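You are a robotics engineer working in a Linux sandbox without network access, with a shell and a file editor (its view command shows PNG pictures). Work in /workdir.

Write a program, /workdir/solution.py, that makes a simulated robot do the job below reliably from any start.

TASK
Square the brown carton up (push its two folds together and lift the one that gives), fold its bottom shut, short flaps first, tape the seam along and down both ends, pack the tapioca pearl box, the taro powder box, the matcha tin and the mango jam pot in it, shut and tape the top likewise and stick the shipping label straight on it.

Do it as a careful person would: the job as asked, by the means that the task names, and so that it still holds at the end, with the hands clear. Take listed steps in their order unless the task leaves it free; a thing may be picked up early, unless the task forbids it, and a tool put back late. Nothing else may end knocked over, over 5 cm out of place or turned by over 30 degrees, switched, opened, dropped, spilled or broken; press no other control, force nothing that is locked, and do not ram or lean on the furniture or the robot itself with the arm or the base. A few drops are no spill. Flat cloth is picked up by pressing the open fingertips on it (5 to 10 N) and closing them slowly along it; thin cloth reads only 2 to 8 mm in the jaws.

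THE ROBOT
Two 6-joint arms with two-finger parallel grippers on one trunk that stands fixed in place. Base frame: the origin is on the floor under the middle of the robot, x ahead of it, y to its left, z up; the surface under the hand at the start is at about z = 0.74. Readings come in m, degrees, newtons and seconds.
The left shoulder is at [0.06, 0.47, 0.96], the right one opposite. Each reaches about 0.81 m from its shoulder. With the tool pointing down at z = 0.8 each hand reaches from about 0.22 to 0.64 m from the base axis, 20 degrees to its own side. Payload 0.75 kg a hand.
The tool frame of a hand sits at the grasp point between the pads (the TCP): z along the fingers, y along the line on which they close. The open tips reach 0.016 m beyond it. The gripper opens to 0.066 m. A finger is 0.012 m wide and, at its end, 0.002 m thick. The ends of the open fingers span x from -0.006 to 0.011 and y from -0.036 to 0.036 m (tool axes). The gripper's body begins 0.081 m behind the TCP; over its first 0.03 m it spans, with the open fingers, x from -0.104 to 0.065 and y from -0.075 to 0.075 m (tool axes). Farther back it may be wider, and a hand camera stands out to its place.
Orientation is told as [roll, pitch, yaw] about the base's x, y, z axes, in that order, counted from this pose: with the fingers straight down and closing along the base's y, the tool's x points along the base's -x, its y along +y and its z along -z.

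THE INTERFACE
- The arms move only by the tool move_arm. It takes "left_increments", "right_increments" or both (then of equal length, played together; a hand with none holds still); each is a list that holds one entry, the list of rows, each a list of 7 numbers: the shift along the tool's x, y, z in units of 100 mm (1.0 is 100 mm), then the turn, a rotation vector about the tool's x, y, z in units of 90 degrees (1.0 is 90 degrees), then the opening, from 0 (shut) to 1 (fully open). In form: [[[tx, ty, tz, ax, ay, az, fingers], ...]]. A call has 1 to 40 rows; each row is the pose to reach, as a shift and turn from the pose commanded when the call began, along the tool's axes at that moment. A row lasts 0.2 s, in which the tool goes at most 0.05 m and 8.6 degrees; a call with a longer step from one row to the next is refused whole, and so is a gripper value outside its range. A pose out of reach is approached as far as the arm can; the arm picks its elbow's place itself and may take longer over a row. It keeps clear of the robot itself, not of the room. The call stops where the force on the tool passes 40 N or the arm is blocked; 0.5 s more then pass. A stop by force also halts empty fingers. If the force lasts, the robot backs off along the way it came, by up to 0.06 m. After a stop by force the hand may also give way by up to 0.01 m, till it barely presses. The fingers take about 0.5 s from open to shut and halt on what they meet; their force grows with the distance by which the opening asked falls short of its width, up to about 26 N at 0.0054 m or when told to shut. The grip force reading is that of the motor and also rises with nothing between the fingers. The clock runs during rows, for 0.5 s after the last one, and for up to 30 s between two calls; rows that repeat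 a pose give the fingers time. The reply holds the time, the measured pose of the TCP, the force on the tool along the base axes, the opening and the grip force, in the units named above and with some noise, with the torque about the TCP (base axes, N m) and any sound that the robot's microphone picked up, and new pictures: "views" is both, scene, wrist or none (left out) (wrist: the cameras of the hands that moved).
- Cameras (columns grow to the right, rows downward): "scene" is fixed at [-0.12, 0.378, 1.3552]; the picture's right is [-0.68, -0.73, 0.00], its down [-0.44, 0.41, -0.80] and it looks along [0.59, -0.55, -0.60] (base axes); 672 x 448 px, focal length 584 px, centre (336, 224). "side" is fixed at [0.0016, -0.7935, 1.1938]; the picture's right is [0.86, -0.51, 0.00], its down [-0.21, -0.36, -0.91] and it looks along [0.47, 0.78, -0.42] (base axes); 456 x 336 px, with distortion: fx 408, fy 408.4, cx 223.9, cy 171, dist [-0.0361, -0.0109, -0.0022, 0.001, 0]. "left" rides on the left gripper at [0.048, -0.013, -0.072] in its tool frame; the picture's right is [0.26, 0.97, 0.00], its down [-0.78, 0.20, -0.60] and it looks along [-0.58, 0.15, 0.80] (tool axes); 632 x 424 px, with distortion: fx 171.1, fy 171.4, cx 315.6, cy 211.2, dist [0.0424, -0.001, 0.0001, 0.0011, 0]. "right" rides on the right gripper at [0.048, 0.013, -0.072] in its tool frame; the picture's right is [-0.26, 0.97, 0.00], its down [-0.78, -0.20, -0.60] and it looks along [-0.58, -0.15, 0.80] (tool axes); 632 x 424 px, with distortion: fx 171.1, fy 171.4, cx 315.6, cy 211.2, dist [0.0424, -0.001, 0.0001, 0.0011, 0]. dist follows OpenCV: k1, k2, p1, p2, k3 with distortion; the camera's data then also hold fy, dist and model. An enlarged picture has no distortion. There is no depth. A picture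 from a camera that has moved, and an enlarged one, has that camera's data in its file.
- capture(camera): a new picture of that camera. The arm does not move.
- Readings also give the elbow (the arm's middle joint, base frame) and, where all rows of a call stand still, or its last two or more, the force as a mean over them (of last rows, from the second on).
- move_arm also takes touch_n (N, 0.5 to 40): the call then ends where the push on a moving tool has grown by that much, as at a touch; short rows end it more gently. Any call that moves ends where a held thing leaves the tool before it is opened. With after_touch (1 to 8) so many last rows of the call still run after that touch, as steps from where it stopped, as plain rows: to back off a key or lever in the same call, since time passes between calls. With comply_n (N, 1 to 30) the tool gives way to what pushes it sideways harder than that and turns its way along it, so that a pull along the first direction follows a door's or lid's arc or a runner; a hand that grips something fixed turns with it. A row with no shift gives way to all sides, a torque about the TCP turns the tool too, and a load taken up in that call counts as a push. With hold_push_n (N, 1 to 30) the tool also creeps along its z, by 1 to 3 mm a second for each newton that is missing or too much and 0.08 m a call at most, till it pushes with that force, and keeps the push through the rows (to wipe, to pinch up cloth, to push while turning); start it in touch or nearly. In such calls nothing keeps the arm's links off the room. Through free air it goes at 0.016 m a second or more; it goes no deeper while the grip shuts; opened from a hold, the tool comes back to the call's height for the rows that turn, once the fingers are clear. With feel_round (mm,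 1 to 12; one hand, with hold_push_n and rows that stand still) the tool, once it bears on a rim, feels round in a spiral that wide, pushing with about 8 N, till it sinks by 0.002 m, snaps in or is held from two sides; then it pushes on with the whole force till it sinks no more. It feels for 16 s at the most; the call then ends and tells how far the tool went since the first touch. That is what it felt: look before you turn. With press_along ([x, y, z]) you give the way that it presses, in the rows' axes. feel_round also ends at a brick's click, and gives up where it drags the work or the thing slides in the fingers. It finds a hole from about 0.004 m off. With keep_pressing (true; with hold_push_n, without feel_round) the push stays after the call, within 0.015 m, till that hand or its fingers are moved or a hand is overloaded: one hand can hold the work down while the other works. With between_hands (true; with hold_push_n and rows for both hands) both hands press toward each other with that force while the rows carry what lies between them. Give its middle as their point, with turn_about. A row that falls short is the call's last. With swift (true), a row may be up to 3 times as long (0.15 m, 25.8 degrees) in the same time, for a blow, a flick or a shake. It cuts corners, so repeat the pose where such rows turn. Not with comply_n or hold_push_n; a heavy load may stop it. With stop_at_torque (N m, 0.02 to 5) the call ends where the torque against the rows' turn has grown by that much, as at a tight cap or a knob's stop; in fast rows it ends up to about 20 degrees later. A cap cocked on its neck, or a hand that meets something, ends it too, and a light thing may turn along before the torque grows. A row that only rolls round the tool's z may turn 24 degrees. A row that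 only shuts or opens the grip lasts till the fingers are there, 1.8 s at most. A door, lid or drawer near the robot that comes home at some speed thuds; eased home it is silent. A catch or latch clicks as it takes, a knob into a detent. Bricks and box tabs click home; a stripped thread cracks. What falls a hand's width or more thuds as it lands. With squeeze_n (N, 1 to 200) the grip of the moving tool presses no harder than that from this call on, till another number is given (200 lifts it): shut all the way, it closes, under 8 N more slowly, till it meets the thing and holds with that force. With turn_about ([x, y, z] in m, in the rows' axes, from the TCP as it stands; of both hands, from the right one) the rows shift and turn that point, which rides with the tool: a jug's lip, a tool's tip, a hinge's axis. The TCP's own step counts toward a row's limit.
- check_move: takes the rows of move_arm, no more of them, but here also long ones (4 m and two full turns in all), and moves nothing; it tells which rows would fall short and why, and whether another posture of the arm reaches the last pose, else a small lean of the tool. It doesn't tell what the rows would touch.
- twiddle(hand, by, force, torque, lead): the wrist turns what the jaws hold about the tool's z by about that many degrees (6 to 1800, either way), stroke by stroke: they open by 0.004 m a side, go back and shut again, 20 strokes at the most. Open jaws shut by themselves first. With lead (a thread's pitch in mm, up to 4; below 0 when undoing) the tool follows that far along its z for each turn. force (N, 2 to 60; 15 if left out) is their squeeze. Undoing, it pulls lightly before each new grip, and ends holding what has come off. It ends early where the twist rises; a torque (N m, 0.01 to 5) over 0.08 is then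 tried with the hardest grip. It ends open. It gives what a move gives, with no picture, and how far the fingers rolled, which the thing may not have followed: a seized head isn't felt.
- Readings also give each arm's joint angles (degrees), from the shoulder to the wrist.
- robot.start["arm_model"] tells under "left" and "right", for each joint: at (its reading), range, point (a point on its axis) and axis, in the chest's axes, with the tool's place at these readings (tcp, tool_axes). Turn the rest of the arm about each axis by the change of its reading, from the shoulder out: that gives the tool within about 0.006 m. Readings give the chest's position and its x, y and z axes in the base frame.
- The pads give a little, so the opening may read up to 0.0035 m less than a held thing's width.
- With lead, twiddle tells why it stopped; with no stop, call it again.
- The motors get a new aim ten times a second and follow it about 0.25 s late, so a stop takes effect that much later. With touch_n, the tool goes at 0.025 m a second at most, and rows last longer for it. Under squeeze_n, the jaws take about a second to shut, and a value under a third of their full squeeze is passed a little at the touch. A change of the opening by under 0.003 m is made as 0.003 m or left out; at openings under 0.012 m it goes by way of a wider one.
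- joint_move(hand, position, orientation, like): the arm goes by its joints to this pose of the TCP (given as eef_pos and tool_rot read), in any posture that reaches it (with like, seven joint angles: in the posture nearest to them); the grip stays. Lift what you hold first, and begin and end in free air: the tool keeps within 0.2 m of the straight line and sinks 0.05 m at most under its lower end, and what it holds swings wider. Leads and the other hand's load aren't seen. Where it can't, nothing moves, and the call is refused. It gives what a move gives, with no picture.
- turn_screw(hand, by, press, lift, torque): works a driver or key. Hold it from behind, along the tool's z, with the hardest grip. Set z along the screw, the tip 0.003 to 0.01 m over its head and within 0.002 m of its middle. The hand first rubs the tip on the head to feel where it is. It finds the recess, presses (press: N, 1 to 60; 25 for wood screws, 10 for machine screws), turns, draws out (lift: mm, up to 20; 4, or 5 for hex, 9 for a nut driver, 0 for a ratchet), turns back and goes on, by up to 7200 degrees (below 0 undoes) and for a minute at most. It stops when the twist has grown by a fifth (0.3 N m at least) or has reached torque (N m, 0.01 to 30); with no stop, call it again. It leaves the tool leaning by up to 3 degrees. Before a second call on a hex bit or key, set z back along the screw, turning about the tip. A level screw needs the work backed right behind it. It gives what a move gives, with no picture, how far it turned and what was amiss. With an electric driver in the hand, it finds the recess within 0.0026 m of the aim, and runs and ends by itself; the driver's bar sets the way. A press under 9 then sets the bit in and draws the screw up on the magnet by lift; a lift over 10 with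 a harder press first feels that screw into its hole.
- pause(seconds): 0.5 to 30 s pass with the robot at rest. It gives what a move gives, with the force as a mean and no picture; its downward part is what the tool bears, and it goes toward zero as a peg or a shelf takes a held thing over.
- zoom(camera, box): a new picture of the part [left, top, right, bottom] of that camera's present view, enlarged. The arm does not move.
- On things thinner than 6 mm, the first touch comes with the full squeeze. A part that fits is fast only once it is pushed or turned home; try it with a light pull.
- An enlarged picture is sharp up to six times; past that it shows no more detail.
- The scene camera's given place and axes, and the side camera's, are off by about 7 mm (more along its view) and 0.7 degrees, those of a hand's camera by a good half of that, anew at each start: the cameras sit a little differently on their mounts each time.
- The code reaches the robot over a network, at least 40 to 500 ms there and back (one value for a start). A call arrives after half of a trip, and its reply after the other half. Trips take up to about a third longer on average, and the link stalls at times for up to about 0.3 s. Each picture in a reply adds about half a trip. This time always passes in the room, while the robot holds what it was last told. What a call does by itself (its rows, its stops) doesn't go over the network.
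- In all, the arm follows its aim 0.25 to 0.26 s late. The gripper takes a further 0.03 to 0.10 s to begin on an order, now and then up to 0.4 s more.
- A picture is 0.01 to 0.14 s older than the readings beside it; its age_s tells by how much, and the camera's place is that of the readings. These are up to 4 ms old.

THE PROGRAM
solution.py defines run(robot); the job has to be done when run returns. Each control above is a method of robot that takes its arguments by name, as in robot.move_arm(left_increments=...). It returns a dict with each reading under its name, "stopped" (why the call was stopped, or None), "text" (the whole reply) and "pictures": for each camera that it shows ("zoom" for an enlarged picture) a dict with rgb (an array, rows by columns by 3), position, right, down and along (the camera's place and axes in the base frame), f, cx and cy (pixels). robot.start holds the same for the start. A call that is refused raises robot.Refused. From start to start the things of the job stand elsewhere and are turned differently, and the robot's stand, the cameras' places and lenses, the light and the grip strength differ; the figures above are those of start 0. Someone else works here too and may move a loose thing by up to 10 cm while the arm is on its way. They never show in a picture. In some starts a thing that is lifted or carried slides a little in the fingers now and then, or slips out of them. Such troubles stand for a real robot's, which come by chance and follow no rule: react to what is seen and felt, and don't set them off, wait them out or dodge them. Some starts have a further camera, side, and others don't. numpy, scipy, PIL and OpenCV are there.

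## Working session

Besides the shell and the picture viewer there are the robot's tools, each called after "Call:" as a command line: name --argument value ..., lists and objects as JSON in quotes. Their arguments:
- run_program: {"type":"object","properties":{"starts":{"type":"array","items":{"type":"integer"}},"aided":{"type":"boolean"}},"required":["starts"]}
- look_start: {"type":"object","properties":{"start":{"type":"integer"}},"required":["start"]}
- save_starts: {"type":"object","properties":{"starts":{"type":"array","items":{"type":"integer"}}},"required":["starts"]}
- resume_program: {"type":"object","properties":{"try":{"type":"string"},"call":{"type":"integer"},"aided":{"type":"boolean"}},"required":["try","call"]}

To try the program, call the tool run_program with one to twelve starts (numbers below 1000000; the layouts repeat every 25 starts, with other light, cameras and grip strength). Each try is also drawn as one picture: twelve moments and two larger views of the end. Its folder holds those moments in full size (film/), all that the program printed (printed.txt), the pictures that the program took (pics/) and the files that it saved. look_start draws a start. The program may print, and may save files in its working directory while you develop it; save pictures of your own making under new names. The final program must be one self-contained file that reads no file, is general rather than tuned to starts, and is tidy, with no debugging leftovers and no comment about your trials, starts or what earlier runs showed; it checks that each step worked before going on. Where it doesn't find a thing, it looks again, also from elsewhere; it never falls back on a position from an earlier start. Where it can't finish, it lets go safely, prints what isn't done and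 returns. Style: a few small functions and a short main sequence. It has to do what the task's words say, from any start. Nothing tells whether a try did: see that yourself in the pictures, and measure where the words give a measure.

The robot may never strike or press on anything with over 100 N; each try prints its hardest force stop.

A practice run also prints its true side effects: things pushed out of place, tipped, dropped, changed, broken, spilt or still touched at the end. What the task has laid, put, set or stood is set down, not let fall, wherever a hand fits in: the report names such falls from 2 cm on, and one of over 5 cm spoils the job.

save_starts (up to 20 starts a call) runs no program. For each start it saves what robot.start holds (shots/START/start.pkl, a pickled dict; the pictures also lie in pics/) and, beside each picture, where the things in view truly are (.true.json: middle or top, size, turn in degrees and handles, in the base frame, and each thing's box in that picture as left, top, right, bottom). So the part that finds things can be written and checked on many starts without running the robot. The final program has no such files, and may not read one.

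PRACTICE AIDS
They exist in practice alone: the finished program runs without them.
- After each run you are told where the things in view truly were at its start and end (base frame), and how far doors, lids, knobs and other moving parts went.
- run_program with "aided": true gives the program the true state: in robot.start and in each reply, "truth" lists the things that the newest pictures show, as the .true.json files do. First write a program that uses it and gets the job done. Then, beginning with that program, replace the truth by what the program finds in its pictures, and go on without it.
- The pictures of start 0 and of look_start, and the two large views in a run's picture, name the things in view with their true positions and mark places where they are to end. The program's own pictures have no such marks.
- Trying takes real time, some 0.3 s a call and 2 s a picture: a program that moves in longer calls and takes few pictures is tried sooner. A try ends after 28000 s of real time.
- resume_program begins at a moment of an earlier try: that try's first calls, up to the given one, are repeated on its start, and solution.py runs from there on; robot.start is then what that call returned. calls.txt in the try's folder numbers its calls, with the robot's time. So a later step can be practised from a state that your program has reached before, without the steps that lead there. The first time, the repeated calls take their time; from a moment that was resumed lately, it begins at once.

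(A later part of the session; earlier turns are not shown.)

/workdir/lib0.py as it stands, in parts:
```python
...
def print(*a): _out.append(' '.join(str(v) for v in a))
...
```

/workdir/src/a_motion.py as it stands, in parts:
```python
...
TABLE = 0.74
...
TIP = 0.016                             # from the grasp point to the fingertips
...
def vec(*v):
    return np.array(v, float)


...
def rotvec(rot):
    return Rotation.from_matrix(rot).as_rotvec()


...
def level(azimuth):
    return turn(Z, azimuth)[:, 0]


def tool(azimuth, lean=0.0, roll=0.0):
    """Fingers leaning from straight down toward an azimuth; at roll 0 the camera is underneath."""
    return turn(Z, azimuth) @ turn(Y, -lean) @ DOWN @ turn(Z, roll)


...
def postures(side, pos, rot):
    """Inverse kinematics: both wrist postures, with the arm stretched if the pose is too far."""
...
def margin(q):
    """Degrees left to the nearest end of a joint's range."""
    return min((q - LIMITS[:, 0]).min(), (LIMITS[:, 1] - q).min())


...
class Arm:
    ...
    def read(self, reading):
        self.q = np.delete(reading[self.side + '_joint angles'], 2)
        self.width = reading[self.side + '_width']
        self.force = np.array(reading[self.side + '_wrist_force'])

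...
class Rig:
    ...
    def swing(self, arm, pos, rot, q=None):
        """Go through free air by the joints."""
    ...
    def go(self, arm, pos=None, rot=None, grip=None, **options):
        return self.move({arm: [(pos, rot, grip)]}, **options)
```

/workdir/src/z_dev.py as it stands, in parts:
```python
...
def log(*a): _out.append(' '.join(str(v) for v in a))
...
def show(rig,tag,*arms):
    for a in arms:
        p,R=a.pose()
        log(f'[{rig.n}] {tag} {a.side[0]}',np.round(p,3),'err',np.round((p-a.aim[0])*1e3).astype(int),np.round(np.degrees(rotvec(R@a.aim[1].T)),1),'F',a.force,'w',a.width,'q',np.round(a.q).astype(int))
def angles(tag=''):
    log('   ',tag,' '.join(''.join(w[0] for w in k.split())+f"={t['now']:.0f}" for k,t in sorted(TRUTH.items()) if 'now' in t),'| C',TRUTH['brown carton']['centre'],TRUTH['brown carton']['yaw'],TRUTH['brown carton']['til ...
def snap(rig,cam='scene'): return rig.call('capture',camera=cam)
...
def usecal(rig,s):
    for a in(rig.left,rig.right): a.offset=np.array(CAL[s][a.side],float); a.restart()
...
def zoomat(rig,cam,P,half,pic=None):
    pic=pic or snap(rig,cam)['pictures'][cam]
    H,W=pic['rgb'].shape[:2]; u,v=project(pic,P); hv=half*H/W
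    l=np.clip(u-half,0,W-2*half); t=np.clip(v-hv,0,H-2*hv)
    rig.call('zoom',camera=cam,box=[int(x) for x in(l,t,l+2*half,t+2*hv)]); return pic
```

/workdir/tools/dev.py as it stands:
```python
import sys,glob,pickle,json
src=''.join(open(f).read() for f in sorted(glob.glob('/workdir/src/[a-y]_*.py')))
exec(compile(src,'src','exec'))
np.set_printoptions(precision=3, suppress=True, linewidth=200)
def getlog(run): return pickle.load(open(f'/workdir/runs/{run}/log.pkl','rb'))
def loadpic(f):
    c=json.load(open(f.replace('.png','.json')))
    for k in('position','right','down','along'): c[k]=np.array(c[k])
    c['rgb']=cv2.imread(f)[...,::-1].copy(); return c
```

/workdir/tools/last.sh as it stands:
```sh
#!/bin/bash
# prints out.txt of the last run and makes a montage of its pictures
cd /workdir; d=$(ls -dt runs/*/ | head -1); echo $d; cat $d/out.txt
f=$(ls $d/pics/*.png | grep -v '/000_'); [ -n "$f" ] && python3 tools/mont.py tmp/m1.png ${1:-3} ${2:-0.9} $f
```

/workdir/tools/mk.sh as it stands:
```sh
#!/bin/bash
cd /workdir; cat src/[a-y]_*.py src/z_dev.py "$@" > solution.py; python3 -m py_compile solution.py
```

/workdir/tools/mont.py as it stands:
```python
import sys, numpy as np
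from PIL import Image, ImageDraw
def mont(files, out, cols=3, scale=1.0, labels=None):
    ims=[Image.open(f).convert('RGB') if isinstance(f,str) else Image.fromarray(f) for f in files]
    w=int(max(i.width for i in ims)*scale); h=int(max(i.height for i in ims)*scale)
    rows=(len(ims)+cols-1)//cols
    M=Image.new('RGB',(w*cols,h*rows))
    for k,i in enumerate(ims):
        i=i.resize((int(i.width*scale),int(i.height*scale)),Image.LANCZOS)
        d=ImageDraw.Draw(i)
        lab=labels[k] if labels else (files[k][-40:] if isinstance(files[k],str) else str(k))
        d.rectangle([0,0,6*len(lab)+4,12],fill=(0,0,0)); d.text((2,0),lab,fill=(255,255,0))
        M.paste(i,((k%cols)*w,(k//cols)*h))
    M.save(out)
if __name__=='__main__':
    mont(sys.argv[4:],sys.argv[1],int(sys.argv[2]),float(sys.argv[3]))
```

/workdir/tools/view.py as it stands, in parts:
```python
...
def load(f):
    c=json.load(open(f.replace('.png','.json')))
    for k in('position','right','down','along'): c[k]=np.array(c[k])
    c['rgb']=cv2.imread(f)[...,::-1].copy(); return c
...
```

```bash
cd /workdir && tools/last.sh 3 0.8
```

```text
runs/012_start9/
[3] down l [0.391 0.01  0.774] err [1 1 1] [ 0.1 -0.3 -0.1] F [-2.7  3.5  1.4] w 0.066 q [  47   44   84   40   34 -163]
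[3] down r [ 0.387 -0.417  0.757] err [-3  0 -2] [-0.1  0.2  0. ] F [ 0.9 -0.1  2. ] w 0.066 q [  8  23 125   4  32 -86]
[4] in l [0.393 0.002 0.769] err [ 3  6 -2] [0.6 0.3 0.5] F [-3.8  5.2  2.8] w 0.066 q [  47   46   81   38   35 -160]
[4] in r [ 0.39  -0.402  0.757] err [ 0  0 -2] [ 0.2  0.2 -0.3] F [-3.3 -0.2  2. ] w 0.066 q [ 10  24 124   4  32 -84]
[7] f7 l [ 0.39  -0.002  0.769] err [ 0  2 -2] [0.4 0.1 0. ] F [-1.3  9.5  4.8] w 0.066 q [  48   46   81   38   35 -160]
[7] f7 r [ 0.39  -0.396  0.757] err [ 0  6 -2] [ 0.3 -0.1  0.3] F [-1.3 -6.3  1.6] w 0.066 q [ 11  24 124   4  32 -84]
     bbf=0 btf=0 bw=178 fbf=0 ftf=0 lbf=0 ltf=0 lw=2 rbf=-0 rtf=-0 rw=2 | C [0.389, -0.102, 0.742] -90.0 0
[9] f14 l [ 0.391 -0.002  0.769] err [ 1  2 -3] [0.5 0.1 0.1] F [-5.1 20.4  5.7] w 0.066 q [  48   46   81   38   35 -160]
[9] f14 r [ 0.39  -0.396  0.757] err [ 0  6 -2] [0.3 0.  0.3] F [  0.9 -12.9   1.6] w 0.066 q [ 11  24 124   4  32 -84]
     bbf=0 btf=0 bw=178 fbf=0 ftf=0 lbf=0 ltf=0 lw=2 rbf=-0 rtf=-0 rw=2 | C [0.389, -0.102, 0.742] -90.0 0
[11] f20 l [ 0.39  -0.003  0.769] err [ 0  2 -2] [0.5 0.1 0.1] F [-2.5 24.2  6.5] w 0.0661 q [  48   46   81   37   35 -160]
[11] f20 r [ 0.39  -0.397  0.757] err [ 0  5 -2] [ 0.2 -0.1  0.2] F [ -0.2 -18.6   3.1] w 0.066 q [ 11  24 124   4  32 -84]
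     bbf=0 btf=0 bw=178 fbf=0 ftf=0 lbf=0 ltf=0 lw=2 rbf=-0 rtf=-0 rw=2 | C [0.389, -0.102, 0.742] -90.0 0
[13] lift0.005 l [ 0.39  -0.003  0.768] err [ 0  2 -3] [0.5 0.2 0.2] F [-3.7 25.8  8.5] w 0.0661 q [  48   46   81   37   35 -160]
[13] lift0.005 r [ 0.391 -0.397  0.766] err [1 5 2] [ 0.3 -0.3  0.4] F [  3.6 -19.4  -2.9] w 0.066 q [ 11  22 124   4  33 -84]
     bbf=0 btf=0 bw=178 fbf=0 ftf=0 lbf=0 ltf=0 lw=2 rbf=-0 rtf=0 rw=2 | C [0.389, -0.102, 0.744] -90.0 1
[14] lift0.01 l [ 0.39  -0.003  0.768] err [ 0  2 -3] [0.5 0.2 0.2] F [-3.5 24.5  8.1] w 0.0661 q [  48   46   81   37   35 -160]
[14] lift0.01 r [ 0.391 -0.396  0.771] err [1 5 2] [ 0.4 -0.4  0.4] F [  1.9 -18.   -3.3] w 0.066 q [ 11  21 124   4  34 -84]
     bbf=0 btf=0 bw=178 fbf=0 ftf=0 lbf=0 ltf=0 lw=2 rbf=-0 rtf=0 rw=2 | C [0.389, -0.102, 0.746] -90.0 2
[15] lift0.02 l [ 0.39  -0.003  0.768] err [ 0  2 -3] [0.5 0.2 0.2] F [-1.6 23.1  6.2] w 0.0661 q [  48   46   81   37   35 -160]
[15] lift0.02 r [ 0.39  -0.396  0.78 ] err [0 5 1] [ 0.5 -0.2  0.3] F [ -0.6 -17.5  -3. ] w 0.066 q [ 11  20 124   4  36 -84]
     bbf=0 btf=0 bw=178 fbf=0 ftf=0 lbf=0 ltf=0 lw=2 rbf=-0 rtf=0 rw=2 | C [0.389, -0.102, 0.749] -90.0 3
[16] lift0.03 l [ 0.391 -0.003  0.769] err [ 1  1 -2] [0.5 0.1 0.2] F [-1.4 22.   7.3] w 0.0661 q [  48   46   80   37   35 -160]
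[16] lift0.03 r [ 0.392 -0.394  0.791] err [2 5 2] [ 0.4 -0.4  0.5] F [  1.1 -18.5  -3. ] w 0.066 q [ 11  18 123   4  38 -83]
     bbf=0 btf=0 bw=178 fbf=0 ftf=0 lbf=0 ltf=0 lw=2 rbf=-0 rtf=0 rw=2 | C [0.389, -0.102, 0.752] -89.0 5
[17] lift0.04 l [ 0.391 -0.004  0.769] err [ 1  1 -2] [0.4 0.  0.2] F [-1.3 20.1  4.8] w 0.0661 q [  48   46   80   37   35 -160]
[17] lift0.04 r [ 0.391 -0.394  0.801] err [1 3 2] [ 0.3 -0.4  0.4] F [ -0.4 -17.4  -1.6] w 0.066 q [ 12  16 123   3  39 -82]
     bbf=0 btf=0 bw=178 fbf=0 ftf=0 lbf=0 ltf=0 lw=2 rbf=-0 rtf=0 rw=2 | C [0.389, -0.102, 0.755] -90.0 6
[18] lift0.06 l [ 0.391 -0.004  0.769] err [ 1  1 -2] [0.4 0.  0.2] F [-1.9 23.7  7.4] w 0.0661 q [  48   46   80   37   35 -160]
[18] lift0.06 r [ 0.391 -0.39   0.821] err [1 0 2] [ 0.1 -0.4  0.4] F [ -0.5 -21.2  -0.4] w 0.066 q [ 12  14 122   3  43 -81]
     bbf=0 btf=0 bw=178 fbf=0 ftf=0 lbf=0 ltf=0 lw=2 rbf=-0 rtf=0 rw=2 | C [0.389, -0.101, 0.761] -90.0 9
```

View /workdir/tmp/m1.png

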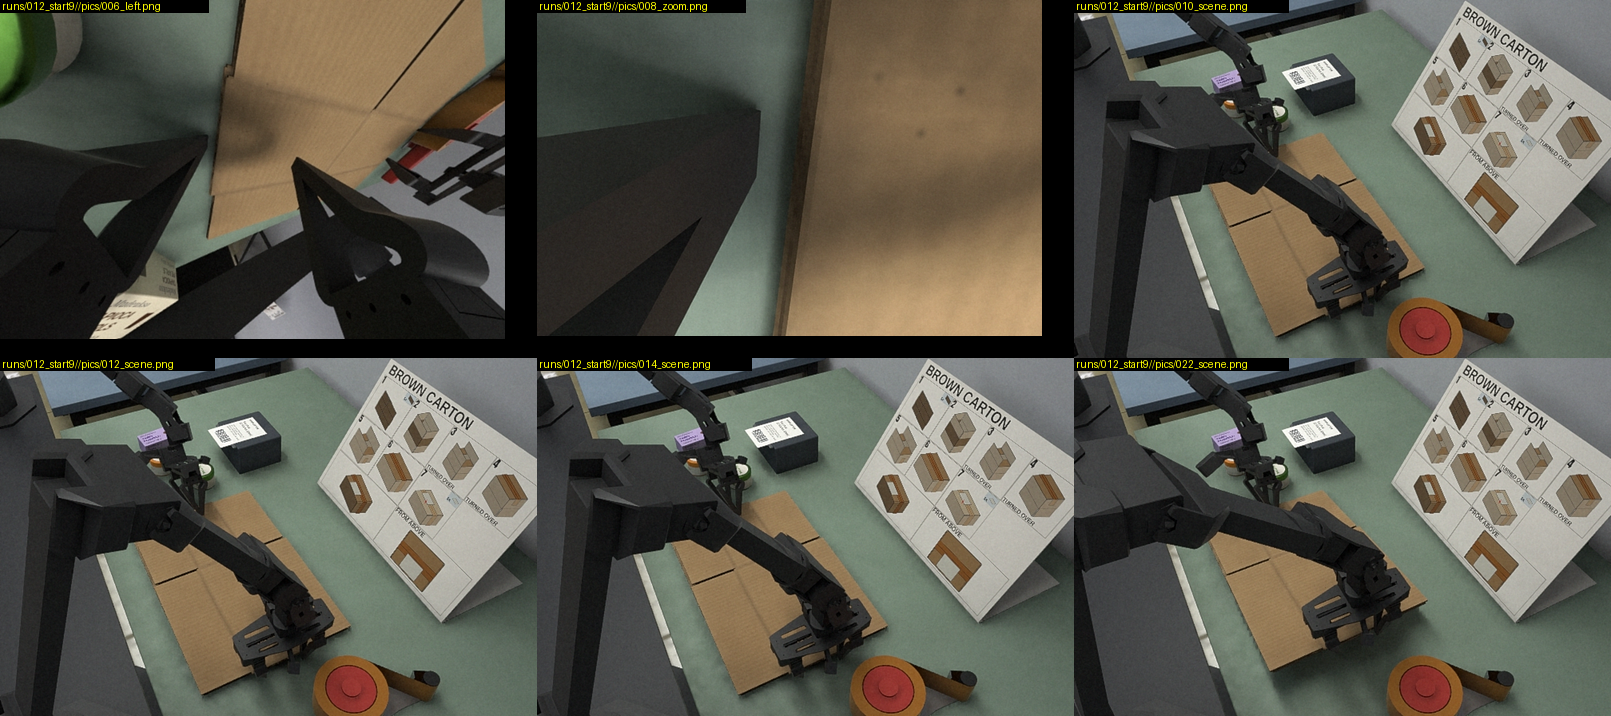

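```bash
cd /workdir && cat tools/tab.py; python3 - <<'E'
import json,glob
for s in range(25):
    T={}
    for f in glob.glob(f'shots/{s}/pics/*.true.json'):
        for t in json.load(open(f))['things']: T[t['name']]=t
    g=lambda n:(f"{T[n]['centre'][0]:.2f},{T[n]['centre'][1]:+.2f},{T[n]['yaw']:+4.0f}" if n in T else '-'*15)
    print(f'{s:2d}',*[g(n) for n in('brown carton','red tape gun','label feeder','tapioca pearl box','taro powder box','matcha tin','mango jam pot')],sep=' | ')
E
```

```text
import json,glob,pickle,numpy as np
names=set()
for s in range(40):
    T={}
    for f in glob.glob(f'shots/{s}/pics/*.true.json'):
        for t in json.load(open(f))['things']: T[t['name']]=t
    names|=set(T)
    d=pickle.load(open(f'shots/{s}/start.pkl','rb'))
    def g(n):
        t=T.get(n)
        return '-' if t is None else f"{t['centre'][0]:.3f},{t['centre'][1]:.3f},{t['centre'][2]:.3f},{t['yaw']:.0f}"
    print(s,'|',' | '.join(g(n) for n in ['brown carton','tapioca pearl box','taro powder box','matcha tin','mango jam pot','shipping label']), T['brown carton']['size'], [k for k in d['pictures']] if s<3 else len(d['pictures']), d['chest position'])
print(names)
 0 | 0.41,-0.15, -87 | --------------- | --------------- | 0.35,+0.18,+176 | 0.48,+0.17, +81 | 0.47,+0.06,-174 | 0.37,+0.07,-117
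 1 | 0.43,-0.12, -62 | --------------- | 0.61,+0.14,-123 | 0.32,+0.24,  -9 | 0.35,+0.10, +67 | 0.47,+0.14,+144 | 0.60,+0.28, +63
 2 | 0.36,-0.14, -70 | --------------- | 0.61,+0.10,-108 | 0.35,+0.15, +42 | 0.22,+0.11,-103 | 0.46,+0.06, -95 | 0.29,+0.32, +16
 3 | 0.44,-0.10, -90 | --------------- | 0.63,+0.14, -90 | 0.31,+0.12,-105 | 0.41,+0.24, +79 | 0.44,+0.14, +53 | 0.52,+0.27, +62
 4 | 0.39,-0.15, -90 | --------------- | 0.58,+0.09, -90 | 0.36,+0.07,  +8 | 0.58,-0.03, -10 | 0.51,+0.22,-114 | 0.29,+0.17,+174
 5 | 0.41,-0.09, -77 | --------------- | 0.57,+0.21, -83 | 0.30,+0.17, -92 | 0.33,+0.34, +78 | 0.39,+0.10,+157 | 0.49,+0.38,+149
 6 | 0.42,-0.10, -90 | --------------- | --------------- | 0.34,+0.21, +73 | 0.40,+0.31, -16 | 0.54,+0.24, +76 | 0.46,+0.11,+127
 7 | 0.39,-0.18, -71 | --------------- | --------------- | 0.31,+0.07, +28 | 0.41,+0.03, -99 | 0.34,+0.17,-125 | 0.45,+0.14, +55
 8 | 0.52,-0.23, -94 | --------------- | 0.62,+0.08, -69 | 0.45,+0.03,+144 | 0.31,+0.05,-179 | 0.62,-0.06, -35 | 0.40,+0.20, -12
 9 | 0.39,-0.10, -90 | --------------- | 0.58,+0.14, -90 | 0.25,+0.09,-162 | 0.40,+0.27,  +6 | 0.45,+0.09, -90 | 0.38,+0.18,-120
10 | 0.47,-0.12, -90 | --------------- | --------------- | 0.54,+0.06,  +0 | 0.46,+0.32, -72 | 0.56,+0.18,-155 | 0.34,+0.19,-175
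11 | 0.35,-0.11, -81 | --------------- | 0.60,+0.17, -80 | 0.47,+0.09, +93 | 0.35,+0.35, -26 | 0.33,+0.20,+133 | 0.37,+0.09, -83
12 | 0.44,-0.20, -90 | --------------- | --------------- | 0.33,+0.01, -86 | 0.48,+0.01,-106 | 0.44,+0.14, -56 | 0.32,+0.12,+134
13 | 0.47,-0.07, -79 | --------------- | 0.56,+0.15,-103 | 0.33,+0.27,+156 | 0.32,+0.12,-103 | 0.43,+0.18, -80 | 0.53,+0.28, +70
14 | 0.34,-0.07, -79 | --------------- | 0.57,+0.14, -93 | 0.34,+0.20,-176 | 0.42,+0.12,+164 | 0.39,+0.29,  +3 | 0.49,+0.29, -67
15 | 0.43,-0.18, -73 | --------------- | --------------- | 0.55,+0.23,  +4 | 0.36,+0.04,+128 | 0.63,-0.08, +42 | 0.32,+0.14, +70
16 | 0.44,-0.10, -90 | --------------- | --------------- | 0.35,+0.23,+178 | 0.41,+0.09,-107 | 0.30,+0.12, +27 | 0.48,+0.25,-111
17 | 0.51,-0.15, -87 | --------------- | --------------- | 0.40,+0.22,+129 | 0.54,+0.08, +83 | 0.62,+0.30,+153 | 0.36,+0.09,-119
18 | 0.48,-0.19, -65 | --------------- | 0.63,+0.06, -74 | 0.31,+0.14,+133 | 0.34,+0.01, -86 | 0.45,+0.01,+104 | 0.44,+0.17, -87
19 | 0.44,-0.10, -90 | --------------- | --------------- | 0.34,+0.07, -75 | 0.45,+0.10,+110 | 0.36,+0.21, -53 | 0.46,+0.23,-172
20 | 0.42,-0.14, -60 | --------------- | --------------- | 0.30,+0.13, -70 | 0.42,+0.18,+100 | 0.53,+0.15,+130 | 0.51,+0.30,-112
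21 | 0.44,-0.06, -90 | --------------- | --------------- | 0.49,+0.23, +38 | 0.48,+0.34, +94 | 0.52,+0.12, +89 | 0.38,+0.27,-119
22 | 0.40,-0.15, -96 | --------------- | 0.62,+0.03,-107 | 0.36,+0.04, +12 | 0.44,+0.19, -64 | 0.46,+0.05, +48 | 0.59,+0.24,+141
23 | 0.42,-0.14, -77 | --------------- | 0.64,+0.14, -66 | 0.38,+0.08,-114 | 0.37,+0.22, +95 | 0.48,+0.10,-141 | 0.49,+0.21, -33
24 | 0.44,-0.20, -90 | --------------- | --------------- | 0.33,-0.01,-105 | 0.45,+0.19, +58 | 0.44,+0.04,-176 | 0.63,-0.09,-115
```

```bash
cd /workdir && python3 - <<'E'
exec(open('tools/dev.py').read())
for side,azs in(('right',(0,20,40,60)),('left',(0,-20,-40,-60))):
  for az in azs:
    for roll in(90,-90):
        R=tool(az,50,roll); p=vec(.31,-.19,.746)-R[:,2]*TIP
        print(side,az,roll,R[:,0].round(2),[(q.round().astype(int).tolist(),round(margin(q))) for q in postures(side,p,R)])
E
```

```text
right 0 90 [-0.  1. -0.] [([73, 34, 132, -94, 47, -109], 36), ([73, 34, 132, 86, -47, 71], 36)]
right 0 -90 [-0. -1. -0.] [([73, 34, 132, -94, 47, 71], 36), ([73, 34, 132, 86, -47, -109], 36)]
right 20 90 [-0.34  0.94 -0.  ] [([67, 32, 142, -129, 46, -96], 36), ([67, 32, 142, 51, -46, 84], 36)]
right 20 -90 [ 0.34 -0.94 -0.  ] [([67, 32, 142, -129, 46, 84], 36), ([67, 32, 142, 51, -46, -96], 36)]
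right 40 90 [-0.64  0.77 -0.  ] [([55, 31, 148, -165, 49, -90], 10), ([55, 31, 148, 15, -49, 90], 30)]
right 40 -90 [ 0.64 -0.77 -0.  ] [([55, 31, 148, -165, 49, 90], 10), ([55, 31, 148, 15, -49, -90], 30)]
right 60 90 [-0.87  0.5  -0.  ] [([39, 31, 147, 159, 48, -89], 16), ([39, 31, 147, -21, -48, 91], 31)]
right 60 -90 [ 0.87 -0.5  -0.  ] [([39, 31, 147, 159, 48, 91], 16), ([39, 31, 147, -21, -48, -89], 31)]
left 0 90 [-0.  1. -0.] [([83, 85, 11, -50, 80, 0], -15), ([83, 85, 11, 130, -80, -180], -15)]
left 0 -90 [-0. -1. -0.] [([83, 85, 11, -50, 80, -180], -15), ([83, 85, 11, 130, -80, 0], -15)]
left -20 90 [ 0.34  0.94 -0.  ] [([81, 86, 11, -49, 63, -14], -16), ([81, 86, 11, 131, -63, 166], -16)]
left -20 -90 [-0.34 -0.94 -0.  ] [([81, 86, 11, -49, 63, 166], -16), ([81, 86, 11, 131, -63, -14], -16)]
left -40 90 [ 0.64  0.77 -0.  ] [([77, 67, 50, -57, 34, -11], 3), ([77, 67, 50, 123, -34, 169], 3)]
left -40 -90 [-0.64 -0.77 -0.  ] [([77, 67, 50, -57, 34, 169], 3), ([77, 67, 50, 123, -34, -11], 3)]
left -60 90 [ 0.87  0.5  -0.  ] [([72, 62, 62, -52, 12, -31], 8), ([72, 62, 62, 128, -12, 149], 8)]
left -60 -90 [-0.87 -0.5  -0.  ] [([72, 62, 62, -52, 12, 149], 8), ([72, 62, 62, 128, -12, -31], 8)]
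```

```bash
cd /workdir && cat > exp/e6.py <<'E'
def main(rig):
    usecal(rig,9); L,R=rig.left,rig.right
    c=vec(*TRUTH['brown carton']['centre']); c[2]=TABLE
    tip=lambda p,Rm:p-Rm[:,2]*TIP
    RR=tool(0,0); m=c-.085*Y
    rig.swing(R,tip(m+.08*Z,RR),RR); rig.go(R,tip(m+.013*Z,RR),step=.012)
    R.push=-5*Z; rig.go(R); show(rig,'press',R)
    rig.go(R,tip(m+.013*Z+.07*X,RR),step=.01); show(rig,'drag',R); snap(rig); angles()
    R.push=0*Z; rig.go(R,tip(m+.1*Z+.07*X,RR)); snap(rig); angles()
    c=vec(*TRUTH['brown carton']['centre']); c[2]=TABLE
    RR=tool(0,50,90); lo=RR[:,1]*(-np.sign(RR[2,1]))*.034
    e=c-.085*Y-.1365*X
    rig.swing(R,tip(e-.015*X+.06*Z,RR)-lo,RR)
    rig.go(R,tip(e-.015*X+.006*Z,RR)-lo,step=.01); show(rig,'pre',R)
    zoomat(rig,'right',e,60)
    for d in(0,.01,.02,.04,.06,.08,.1):
        rig.go(R,tip(e+d*X+.006*Z,RR)-lo,step=.005); show(rig,f'in{d}',R); snap(rig,'right' if d in(.01,.04) else 'scene'); angles()
E
tools/mk.sh exp/e6.py
```

```text
(no output)
```

Call:
run_program --starts '[9]' --aided true

```text
start 9: the program ran to its end; ended at 11 s after 8 calls; force stops 0; side effects: none; picture: runs/013_start9/film.png
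truly, at the start (base frame, m): brown carton middle [0.39, -0.105, 0.742], turned -90.0 degrees; tapioca pearl box middle [0.25, 0.088, 0.76], turned -162.0 degrees; brown carton inside top [0.345, -0.105, 0.828], turned -90.0 degrees; taro powder box middle [0.399, 0.269, 0.758], turned 6.0 degrees; matcha tin middle [0.445, 0.09, 0.76], turned -90.0 degrees; mango jam pot middle [0.379, 0.181, 0.76], turned -120.0 degrees; shipping label middle [0.555, 0.14, 0.815], turned -90.0 degrees; brown carton left bottom flap middle [0.3, -0.07, 0.749], turned to 0.0 degrees (shut 90.0, open 0.0); brown carton front bottom flap middle [0.296, -0.105, 0.742], turned to 0.0 degrees (shut 90.0, open 0.0); brown carton left wall middle [0.39, -0.07, 0.749], turned to 2.0 degrees (shut 90.0, open 0.0); label feeder middle [0.581, 0.14, 0.777], turned -90.0 degrees; brown carton back bottom flap middle [0.296, -0.275, 0.752], turned to 0.0 degrees (shut 90.0, open 0.0); brown carton left top flap middle [0.48, -0.07, 0.749], turned to 0.0 degrees (shut 90.0, open 0.0); brown carton back wall middle [0.39, -0.275, 0.752], turned to 178.0 degrees (shut 90.0, open 0.0); brown carton front top flap middle [0.484, -0.105, 0.742], turned to 0.0 degrees (shut 90.0, open 0.0); brown carton right bottom flap middle [0.3, -0.31, 0.745], turned to -0.0 degrees (shut 90.0, open 0.0)
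truly, at the end (base frame, m): brown carton middle [0.421, -0.102, 0.742], turned -93.0 degrees; tapioca pearl box middle [0.25, 0.088, 0.76], turned -162.0 degrees; brown carton inside top [0.377, -0.1, 0.828], turned -93.0 degrees; taro powder box middle [0.399, 0.269, 0.758], turned 6.0 degrees; matcha tin middle [0.445, 0.09, 0.76], turned -90.0 degrees; mango jam pot middle [0.379, 0.181, 0.76], turned -120.0 degrees; shipping label middle [0.555, 0.14, 0.815], turned -90.0 degrees; brown carton back wall middle [0.414, -0.272, 0.752], turned to 178.0 degrees (shut 90.0, open 0.0); brown carton back top flap middle [0.507, -0.276, 0.752], turned to 0.0 degrees (shut 90.0, open 0.0); brown carton front top flap middle [0.515, -0.106, 0.742], turned to 0.0 degrees (shut 90.0, open 0.0); brown carton right wall middle [0.412, -0.307, 0.745], turned to 2.0 degrees (shut 90.0, open 0.0); brown carton right top flap middle [0.502, -0.311, 0.745], turned to -0.0 degrees (shut 90.0, open 0.0); brown carton left wall middle [0.423, -0.067, 0.749], turned to 2.0 degrees (shut 90.0, open 0.0); brown carton left top flap middle [0.513, -0.071, 0.749], turned to 0.0 degrees (shut 90.0, open 0.0); brown carton back bottom flap middle [0.32, -0.268, 0.752], turned to 0.0 degrees (shut 90.0, open 0.0); brown carton front bottom flap middle [0.327, -0.098, 0.742], turned to 0.0 degrees (shut 90.0, open 0.0)
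truly, parts that move: brown carton left bottom flap turns from 90 (shut) to 0 (open) degrees: 0 at the start, 0 to 0 on the way, 0 at the end; brown carton front bottom flap turns from 90 (shut) to 0 (open) degrees: 0 at the start, 0 to 0 on the way, 0 at the end; brown carton left wall turns from 90 (shut) to 0 (open) degrees: 2 at the start, 2 to 2 on the way, 2 at the end; brown carton back bottom flap turns from 90 (shut) to 0 (open) degrees: 0 at the start, 0 to 0 on the way, 0 at the end; brown carton left top flap turns from 90 (shut) to 0 (open) degrees: 0 at the start, 0 to 0 on the way, 0 at the end; brown carton back wall turns from 90 (shut) to 0 (open) degrees: 178 at the start, 178 to 178 on the way, 178 at the end; brown carton front top flap turns from 90 (shut) to 0 (open) degrees: 0 at the start, 0 to 0 on the way, 0 at the end; brown carton right bottom flap turns from 90 (shut) to 0 (open) degrees: -0 at the start, -0 to -0 on the way, -0 at the end
```

```bash
cd /workdir && tools/last.sh 4 0.65
```

```text
runs/013_start9/
[3] press r [ 0.39  -0.194  0.766] err [ 0 -4 -3] [-0.5 -0.   0.1] F [ 0.9 -0.8  4.3] w 0.066 q [ 41  34 100  -2  46  41]
[4] drag r [ 0.458 -0.192  0.766] err [-2 -2 -3] [-0.4  0.4  0.5] F [-3.2 -3.   0.8] w 0.066 q [36 42 84 -2 55 35]
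     bbf=0 btf=0 bw=178 fbf=0 ftf=0 lbf=0 ltf=0 lw=2 rbf=-0 rtf=-0 rw=2 | C [0.421, -0.102, 0.742] -93.0 0
     bbf=0 btf=0 bw=178 fbf=0 ftf=0 lbf=0 ltf=0 lw=2 rbf=-0 rtf=-0 rw=2 | C [0.421, -0.102, 0.742] -93.0 0
Traceback (most recent call last):
  File "solution.py", line 261, in run
    try: main(rig)
         ~~~~^^^^^
  File "solution.py", line 282, in main
    rig.swing(R,tip(e-.015*X+.06*Z,RR)-lo,RR)
    ~~~~~~~~~^^^^^^^^^^^^^^^^^^^^^^^^^^^^^^^^
  File "solution.py", line 174, in swing
    return self.call('joint_move', hand=arm.side, position=arm.sent[0].tolist(),
           ~~~~~~~~~^^^^^^^^^^^^^^^^^^^^^^^^^^^^^^^^^^^^^^^^^^^^^^^^^^^^^^^^^^^^
  File "solution.py", line 236, in _devcall
    r=_call(self,name,**k); _note(r); self.n=getattr(self,'n',0)+1
  File "solution.py", line 162, in call
    reply = getattr(self.robot, name)(**arguments)
Refused: it found no way there; nothing moved
```

View /workdir/tmp/m1.png

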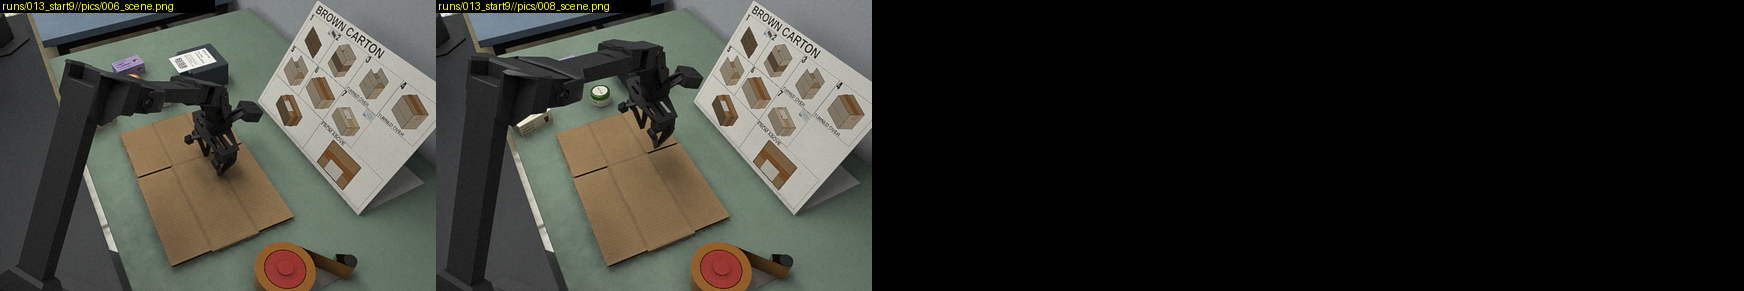

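```bash
cd /workdir && cat > exp/e6.py <<'E'
def main(rig):
    usecal(rig,9); L,R=rig.left,rig.right
    c=vec(*TRUTH['brown carton']['centre']); c[2]=TABLE
    tip=lambda p,Rm:p-Rm[:,2]*TIP
    RR=tool(0,0); m=c-.085*Y
    rig.swing(R,tip(m+.08*Z,RR),RR); rig.go(R,tip(m+.013*Z,RR),step=.012)
    R.push=-2*Z; rig.go(R); show(rig,'press',R)
    rig.go(R,tip(m+.013*Z+.09*X,RR),step=.01); show(rig,'drag',R); snap(rig); angles()
    R.push=0*Z; rig.go(R,tip(m+.1*Z+.09*X,RR)); snap(rig); angles()
    c=vec(*TRUTH['brown carton']['centre']); c[2]=TABLE
    u=level(TRUTH['brown carton']['yaw']); v=np.cross(Z,u)
    RR=tool(40,45,90); lo=RR[:,1]*(-np.sign(RR[2,1]))*.034
    e=c+.1*u-.1365*v
    rig.swing(R,tip(e-.015*v+.1*Z,RR)-lo,RR)
    rig.go(R,tip(e-.015*v+.006*Z,RR)-lo,step=.01); show(rig,'pre',R)
    zoomat(rig,'right',e,60)
    w=level(20)
    for d in(0,.01,.02,.04,.06,.08,.1):
        rig.go(R,tip(e+d*w+.006*Z,RR)-lo,step=.005); show(rig,f'in{d}',R); snap(rig,'right' if d in(.01,.04) else 'scene'); angles()
E
tools/mk.sh exp/e6.py
```

```text
(no output)
```

Call:
run_program --starts '[9]' --aided true

```text
start 9: the program ran to its end; ended at 33 s after 25 calls; force stops 0; side effects: none; picture: runs/014_start9/film.png
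truly, at the start (base frame, m): brown carton middle [0.39, -0.105, 0.742], turned -90.0 degrees; tapioca pearl box middle [0.25, 0.088, 0.76], turned -162.0 degrees; brown carton inside top [0.345, -0.105, 0.828], turned -90.0 degrees; taro powder box middle [0.399, 0.269, 0.758], turned 6.0 degrees; matcha tin middle [0.445, 0.09, 0.76], turned -90.0 degrees; mango jam pot middle [0.379, 0.181, 0.76], turned -120.0 degrees; shipping label middle [0.555, 0.14, 0.815], turned -90.0 degrees; brown carton left bottom flap middle [0.3, -0.07, 0.749], turned to 0.0 degrees (shut 90.0, open 0.0); brown carton front bottom flap middle [0.296, -0.105, 0.742], turned to 0.0 degrees (shut 90.0, open 0.0); brown carton left wall middle [0.39, -0.07, 0.749], turned to 2.0 degrees (shut 90.0, open 0.0); label feeder middle [0.581, 0.14, 0.777], turned -90.0 degrees; brown carton back bottom flap middle [0.296, -0.275, 0.752], turned to 0.0 degrees (shut 90.0, open 0.0); brown carton left top flap middle [0.48, -0.07, 0.749], turned to 0.0 degrees (shut 90.0, open 0.0); brown carton back wall middle [0.39, -0.275, 0.752], turned to 178.0 degrees (shut 90.0, open 0.0); brown carton front top flap middle [0.484, -0.105, 0.742], turned to 0.0 degrees (shut 90.0, open 0.0); brown carton right bottom flap middle [0.3, -0.31, 0.745], turned to -0.0 degrees (shut 90.0, open 0.0)
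truly, at the end (base frame, m): brown carton middle [0.391, -0.105, 0.742], turned -90.0 degrees; tapioca pearl box middle [0.25, 0.088, 0.76], turned -162.0 degrees; brown carton inside top [0.346, -0.105, 0.828], turned -90.0 degrees; taro powder box middle [0.399, 0.269, 0.758], turned 6.0 degrees; matcha tin middle [0.445, 0.09, 0.76], turned -90.0 degrees; mango jam pot middle [0.379, 0.181, 0.76], turned -120.0 degrees; shipping label middle [0.555, 0.14, 0.815], turned -90.0 degrees; brown carton front bottom flap middle [0.297, -0.104, 0.742], turned to 0.0 degrees (shut 90.0, open 0.0); brown carton left wall middle [0.391, -0.069, 0.749], turned to 2.0 degrees (shut 90.0, open 0.0); brown carton back wall middle [0.391, -0.274, 0.752], turned to 178.0 degrees (shut 90.0, open 0.0); brown carton left bottom flap middle [0.301, -0.069, 0.749], turned to 0.0 degrees (shut 90.0, open 0.0); brown carton back bottom flap middle [0.297, -0.274, 0.752], turned to 0.0 degrees (shut 90.0, open 0.0); brown carton front top flap middle [0.485, -0.105, 0.742], turned to 0.0 degrees (shut 90.0, open 0.0); brown carton right wall middle [0.39, -0.31, 0.745], turned to 2.0 degrees (shut 90.0, open 0.0); brown carton right bottom flap middle [0.301, -0.309, 0.745], turned to -0.0 degrees (shut 90.0, open 0.0); brown carton left top flap middle [0.481, -0.07, 0.749], turned to 0.0 degrees (shut 90.0, open 0.0)
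truly, parts that move: brown carton left bottom flap turns from 90 (shut) to 0 (open) degrees: 0 at the start, 0 to 0 on the way, 0 at the end; brown carton front bottom flap turns from 90 (shut) to 0 (open) degrees: 0 at the start, 0 to 0 on the way, 0 at the end; brown carton left wall turns from 90 (shut) to 0 (open) degrees: 2 at the start, 2 to 2 on the way, 2 at the end; brown carton back bottom flap turns from 90 (shut) to 0 (open) degrees: 0 at the start, 0 to 0 on the way, 0 at the end; brown carton left top flap turns from 90 (shut) to 0 (open) degrees: 0 at the start, 0 to 0 on the way, 0 at the end; brown carton back wall turns from 90 (shut) to 0 (open) degrees: 178 at the start, 178 to 178 on the way, 178 at the end; brown carton front top flap turns from 90 (shut) to 0 (open) degrees: 0 at the start, 0 to 0 on the way, 0 at the end; brown carton right bottom flap turns from 90 (shut) to 0 (open) degrees: -0 at the start, -0 to -0 on the way, -0 at the end
```

```bash
cd /workdir && tools/last.sh 4 0.65
```

```text
runs/014_start9/
[3] press r [ 0.389 -0.193  0.767] err [-1 -3 -2] [-0.3  0.   0.4] F [-1.4 -0.8  2.2] w 0.066 q [ 41  34 100  -2  46  41]
[4] drag r [ 0.48  -0.192  0.769] err [ 0 -2  0] [-0.1 -0.1  0.4] F [-3.5 -3.   1.3] w 0.066 q [34 44 79 -2 57 34]
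     bbf=0 btf=0 bw=178 fbf=0 ftf=0 lbf=0 ltf=0 lw=2 rbf=-0 rtf=-0 rw=2 | C [0.391, -0.105, 0.742] -90.0 0
     bbf=0 btf=0 bw=178 fbf=0 ftf=0 lbf=0 ltf=0 lw=2 rbf=-0 rtf=-0 rw=2 | C [0.391, -0.105, 0.742] -90.0 0
[9] TEXT right hand out of reach, approached as far as the arm can: row 4 (row 4: the arm would meet the robot's body; short by 0.01 m and 0.0 degrees)
[9] pre r [ 0.249 -0.199  0.845] err [ 0 -2 64] [-0.3  0.1  0. ] F [-0.1  1.3  2.3] w 0.066 q [ 66   2 153  48 -24  63]
[12] in0 r [ 0.262 -0.203  0.842] err [-2 -7 60] [-1.   0.5 -0. ] F [-2.1 -2.5  1.3] w 0.066 q [ 62   2 152  42 -22  65]
     bbf=0 btf=0 bw=178 fbf=0 ftf=0 lbf=0 ltf=0 lw=2 rbf=-0 rtf=-0 rw=2 | C [0.391, -0.105, 0.742] -90.0 0
[14] in0.01 r [ 0.272 -0.2    0.841] err [-2 -7 60] [-1.1  0.5  0.1] F [-1.8 -1.9  0.9] w 0.066 q [ 60   4 150  40 -21  66]
     bbf=0 btf=0 bw=178 fbf=0 ftf=0 lbf=0 ltf=0 lw=2 rbf=-0 rtf=-0 rw=2 | C [0.391, -0.105, 0.742] -90.0 0
[16] in0.02 r [ 0.281 -0.197  0.841] err [-2 -7 60] [-1.2  0.3  0.3] F [-1.2 -2.2  1.7] w 0.066 q [ 59   4 149  38 -20  66]
     bbf=0 btf=0 bw=178 fbf=0 ftf=0 lbf=0 ltf=0 lw=2 rbf=-0 rtf=-0 rw=2 | C [0.391, -0.105, 0.742] -90.0 0
[18] in0.04 r [ 0.301 -0.19   0.841] err [-1 -7 60] [-1.2  0.4  0.4] F [-1.7 -2.2  1.8] w 0.066 q [ 56   6 145  34 -18  67]
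     bbf=0 btf=0 bw=178 fbf=0 ftf=0 lbf=0 ltf=0 lw=2 rbf=-0 rtf=-0 rw=2 | C [0.391, -0.105, 0.742] -90.0 0
[20] in0.06 r [ 0.319 -0.182  0.842] err [-2 -6 61] [-1.3  0.4  0.4] F [-0.9 -3.   1.4] w 0.066 q [ 53   8 142  32 -16  67]
     bbf=0 btf=0 bw=178 fbf=0 ftf=0 lbf=0 ltf=0 lw=2 rbf=-0 rtf=-0 rw=2 | C [0.391, -0.105, 0.742] -90.0 0
[22] in0.08 r [ 0.337 -0.176  0.843] err [-2 -6 62] [-1.2  0.2  0.4] F [-2.5 -2.5  1.5] w 0.066 q [ 51  10 138  29 -14  67]
     bbf=0 btf=0 bw=178 fbf=0 ftf=0 lbf=0 ltf=0 lw=2 rbf=-0 rtf=-0 rw=2 | C [0.391, -0.105, 0.742] -90.0 0
[24] in0.1 r [ 0.358 -0.169  0.843] err [ 0 -6 62] [-1.2  0.1  0.5] F [-3.  -2.9  0.5] w 0.066 q [ 49  12 135  26 -13  69]
     bbf=0 btf=0 bw=178 fbf=0 ftf=0 lbf=0 ltf=0 lw=2 rbf=-0 rtf=-0 rw=2 | C [0.391, -0.105, 0.742] -90.0 0
```

View /workdir/tmp/m1.png

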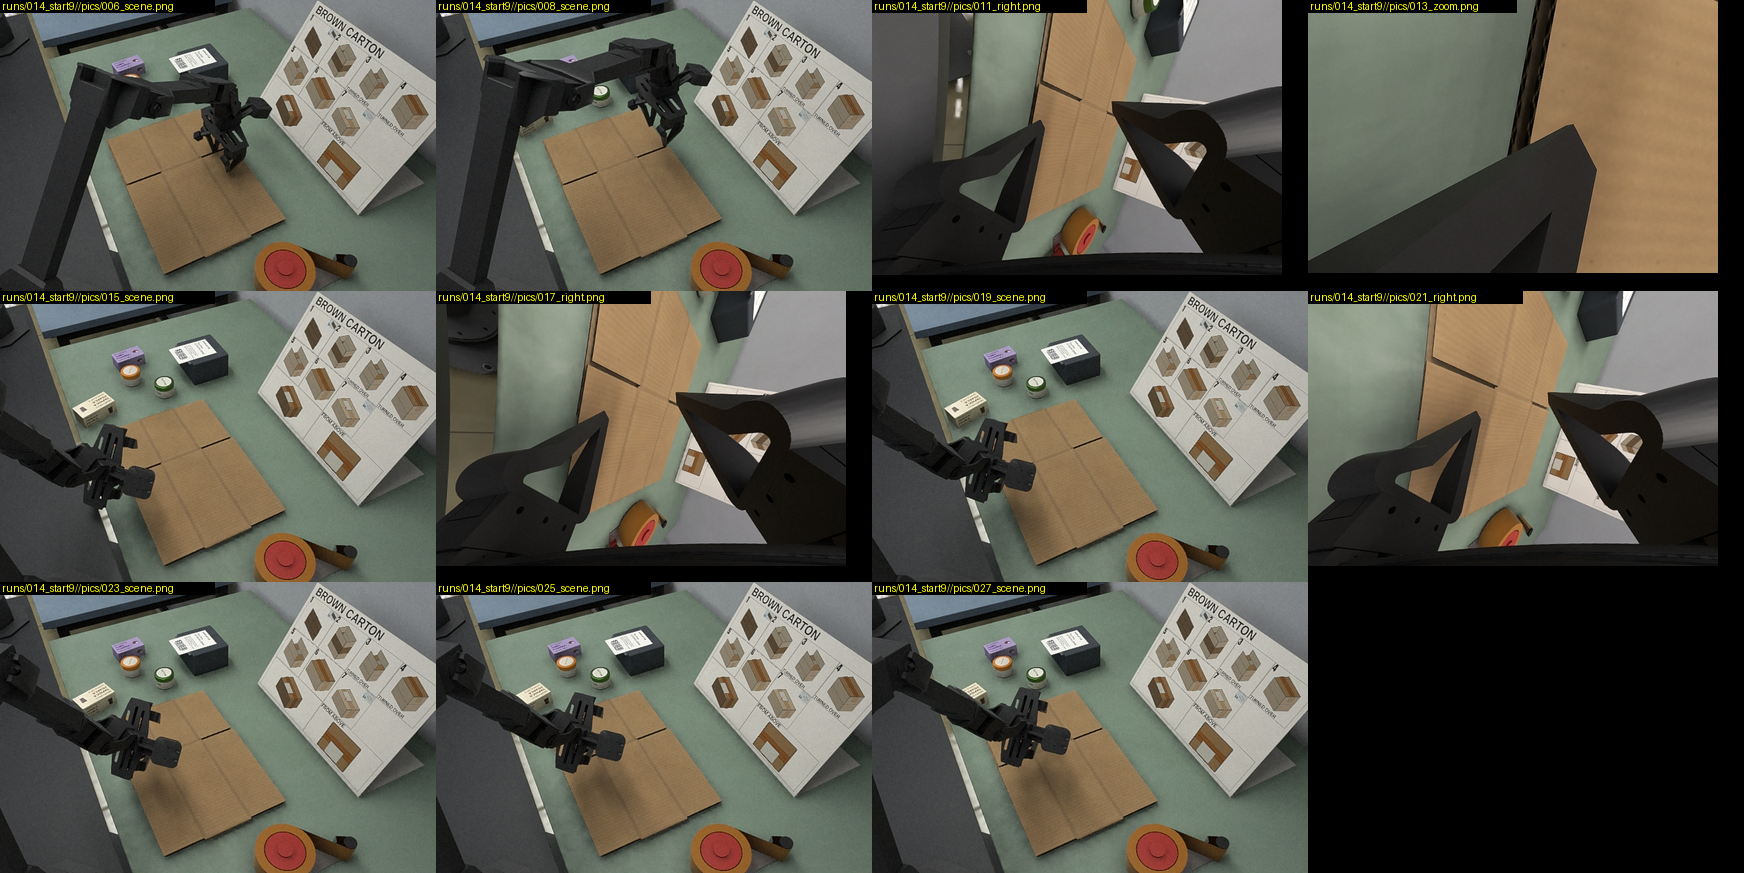

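```bash
cd /workdir && cat > exp/e7.py <<'E'
def chk(rig,arm,poses):
    pos,rot=arm.sent
    rows=[[*(rot.T @ (p - pos) * 10).tolist(), *(rotvec(rot.T @ r) * 2 / np.pi).tolist(), 1.0] for p,r in poses]
    return rig.robot.check_move(**{arm.side+'_increments':[rows]})['text']
import re
def main(rig):
    L,R=rig.left,rig.right
    rig.swing(L,vec(.3,.4,1.0),tool(0,0))
    for name,RR in(('cam near',tool(0,0)),('rail near',tool(0,0,90)),('mount near',tool(0,0,180))):
      rig.swing(R,vec(.35,-.25,.95),RR)
      for y in(-.7,-.6,-.47,-.35,-.2,0):
        o=[]
        for z in(.76,.80,.84,.88):
            t=chk(rig,R,[(vec(.36,y,.95),RR),(vec(.36,y,z),RR)]+[(vec(x,y,z),RR) for x in np.arange(.35,0,-.01)])
            m=re.search(r'rows? (\d+)',t)
            o.append((f"{.35-(int(m.group(1))-3)*.01:.2f}"+('B' if 'body' in t else 'S' if 'itself' in t else '?')) if m else 'free')
        log(name,y,o)
      log(t)
E
tools/mk.sh exp/e7.py
```

```text
(no output)
```

Call:
run_program --starts '[9]'

```text
start 9: the program ran to its end; ended at 39 s after 76 calls; force stops 0; side effects: none; picture: runs/015_start9/film.png
truly, at the start (base frame, m): brown carton middle [0.39, -0.105, 0.742], turned -90.0 degrees; tapioca pearl box middle [0.25, 0.088, 0.76], turned -162.0 degrees; brown carton inside top [0.345, -0.105, 0.828], turned -90.0 degrees; taro powder box middle [0.399, 0.269, 0.758], turned 6.0 degrees; matcha tin middle [0.445, 0.09, 0.76], turned -90.0 degrees; mango jam pot middle [0.379, 0.181, 0.76], turned -120.0 degrees; shipping label middle [0.555, 0.14, 0.815], turned -90.0 degrees; brown carton left bottom flap middle [0.3, -0.07, 0.749], turned to 0.0 degrees (shut 90.0, open 0.0); brown carton front bottom flap middle [0.296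, -0.105, 0.742], turned to 0.0 degrees (shut 90.0, open 0.0); brown carton left wall middle [0.39, -0.07, 0.749], turned to 2.0 degrees (shut 90.0, open 0.0); label feeder middle [0.581, 0.14, 0.777], turned -90.0 degrees; brown carton back bottom flap middle [0.296, -0.275, 0.752], turned to 0.0 degrees (shut 90.0, open 0.0); brown carton left top flap middle [0.48, -0.07, 0.749], turned to 0.0 degrees (shut 90.0, open 0.0); brown carton back wall middle [0.39, -0.275, 0.752], turned to 178.0 degrees (shut 90.0, open 0.0); brown carton front top flap middle [0.484, -0.105, 0.742], turned to 0.0 degrees (shut 90.0, open 0.0); brown carton right bottom flap middle [0.3, -0.31, 0.745], turned to -0.0 degrees (shut 90.0, open 0.0)
truly, at the end (base frame, m): brown carton middle [0.39, -0.105, 0.742], turned -90.0 degrees; tapioca pearl box middle [0.25, 0.088, 0.76], turned -162.0 degrees; brown carton inside top [0.345, -0.105, 0.828], turned -90.0 degrees; taro powder box middle [0.399, 0.269, 0.758], turned 6.0 degrees; matcha tin middle [0.445, 0.09, 0.76], turned -90.0 degrees; mango jam pot middle [0.379, 0.181, 0.76], turned -120.0 degrees; shipping label middle [0.555, 0.14, 0.815], turned -90.0 degrees; brown carton back wall middle [0.39, -0.275, 0.752], turned to 178.0 degrees (shut 90.0, open 0.0); brown carton back bottom flap middle [0.296, -0.275, 0.752], turned to 0.0 degrees (shut 90.0, open 0.0); brown carton right wall middle [0.39, -0.31, 0.745], turned to 2.0 degrees (shut 90.0, open 0.0); brown carton right bottom flap middle [0.3, -0.31, 0.745], turned to -0.0 degrees (shut 90.0, open 0.0); brown carton back top flap middle [0.484, -0.275, 0.752], turned to 0.0 degrees (shut 90.0, open 0.0); brown carton right top flap middle [0.48, -0.31, 0.745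], turned to -0.0 degrees (shut 90.0, open 0.0); brown carton front bottom flap middle [0.296, -0.105, 0.742], turned to 0.0 degrees (shut 90.0, open 0.0); brown carton left wall middle [0.39, -0.07, 0.749], turned to 2.0 degrees (shut 90.0, open 0.0); brown carton left bottom flap middle [0.3, -0.07, 0.749], turned to 0.0 degrees (shut 90.0, open 0.0)
truly, parts that move: brown carton left bottom flap turns from 90 (shut) to 0 (open) degrees: 0 at the start, 0 to 0 on the way, 0 at the end; brown carton front bottom flap turns from 90 (shut) to 0 (open) degrees: 0 at the start, 0 to 0 on the way, 0 at the end; brown carton left wall turns from 90 (shut) to 0 (open) degrees: 2 at the start, 2 to 2 on the way, 2 at the end; brown carton back bottom flap turns from 90 (shut) to 0 (open) degrees: 0 at the start, 0 to 0 on the way, 0 at the end; brown carton left top flap turns from 90 (shut) to 0 (open) degrees: 0 at the start, 0 to 0 on the way, 0 at the end; brown carton back wall turns from 90 (shut) to 0 (open) degrees: 178 at the start, 178 to 178 on the way, 178 at the end; brown carton front top flap turns from 90 (shut) to 0 (open) degrees: 0 at the start, 0 to 0 on the way, 0 at the end; brown carton right bottom flap turns from 90 (shut) to 0 (open) degrees: -0 at the start, -0 to -0 on the way, -0 at the end
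```

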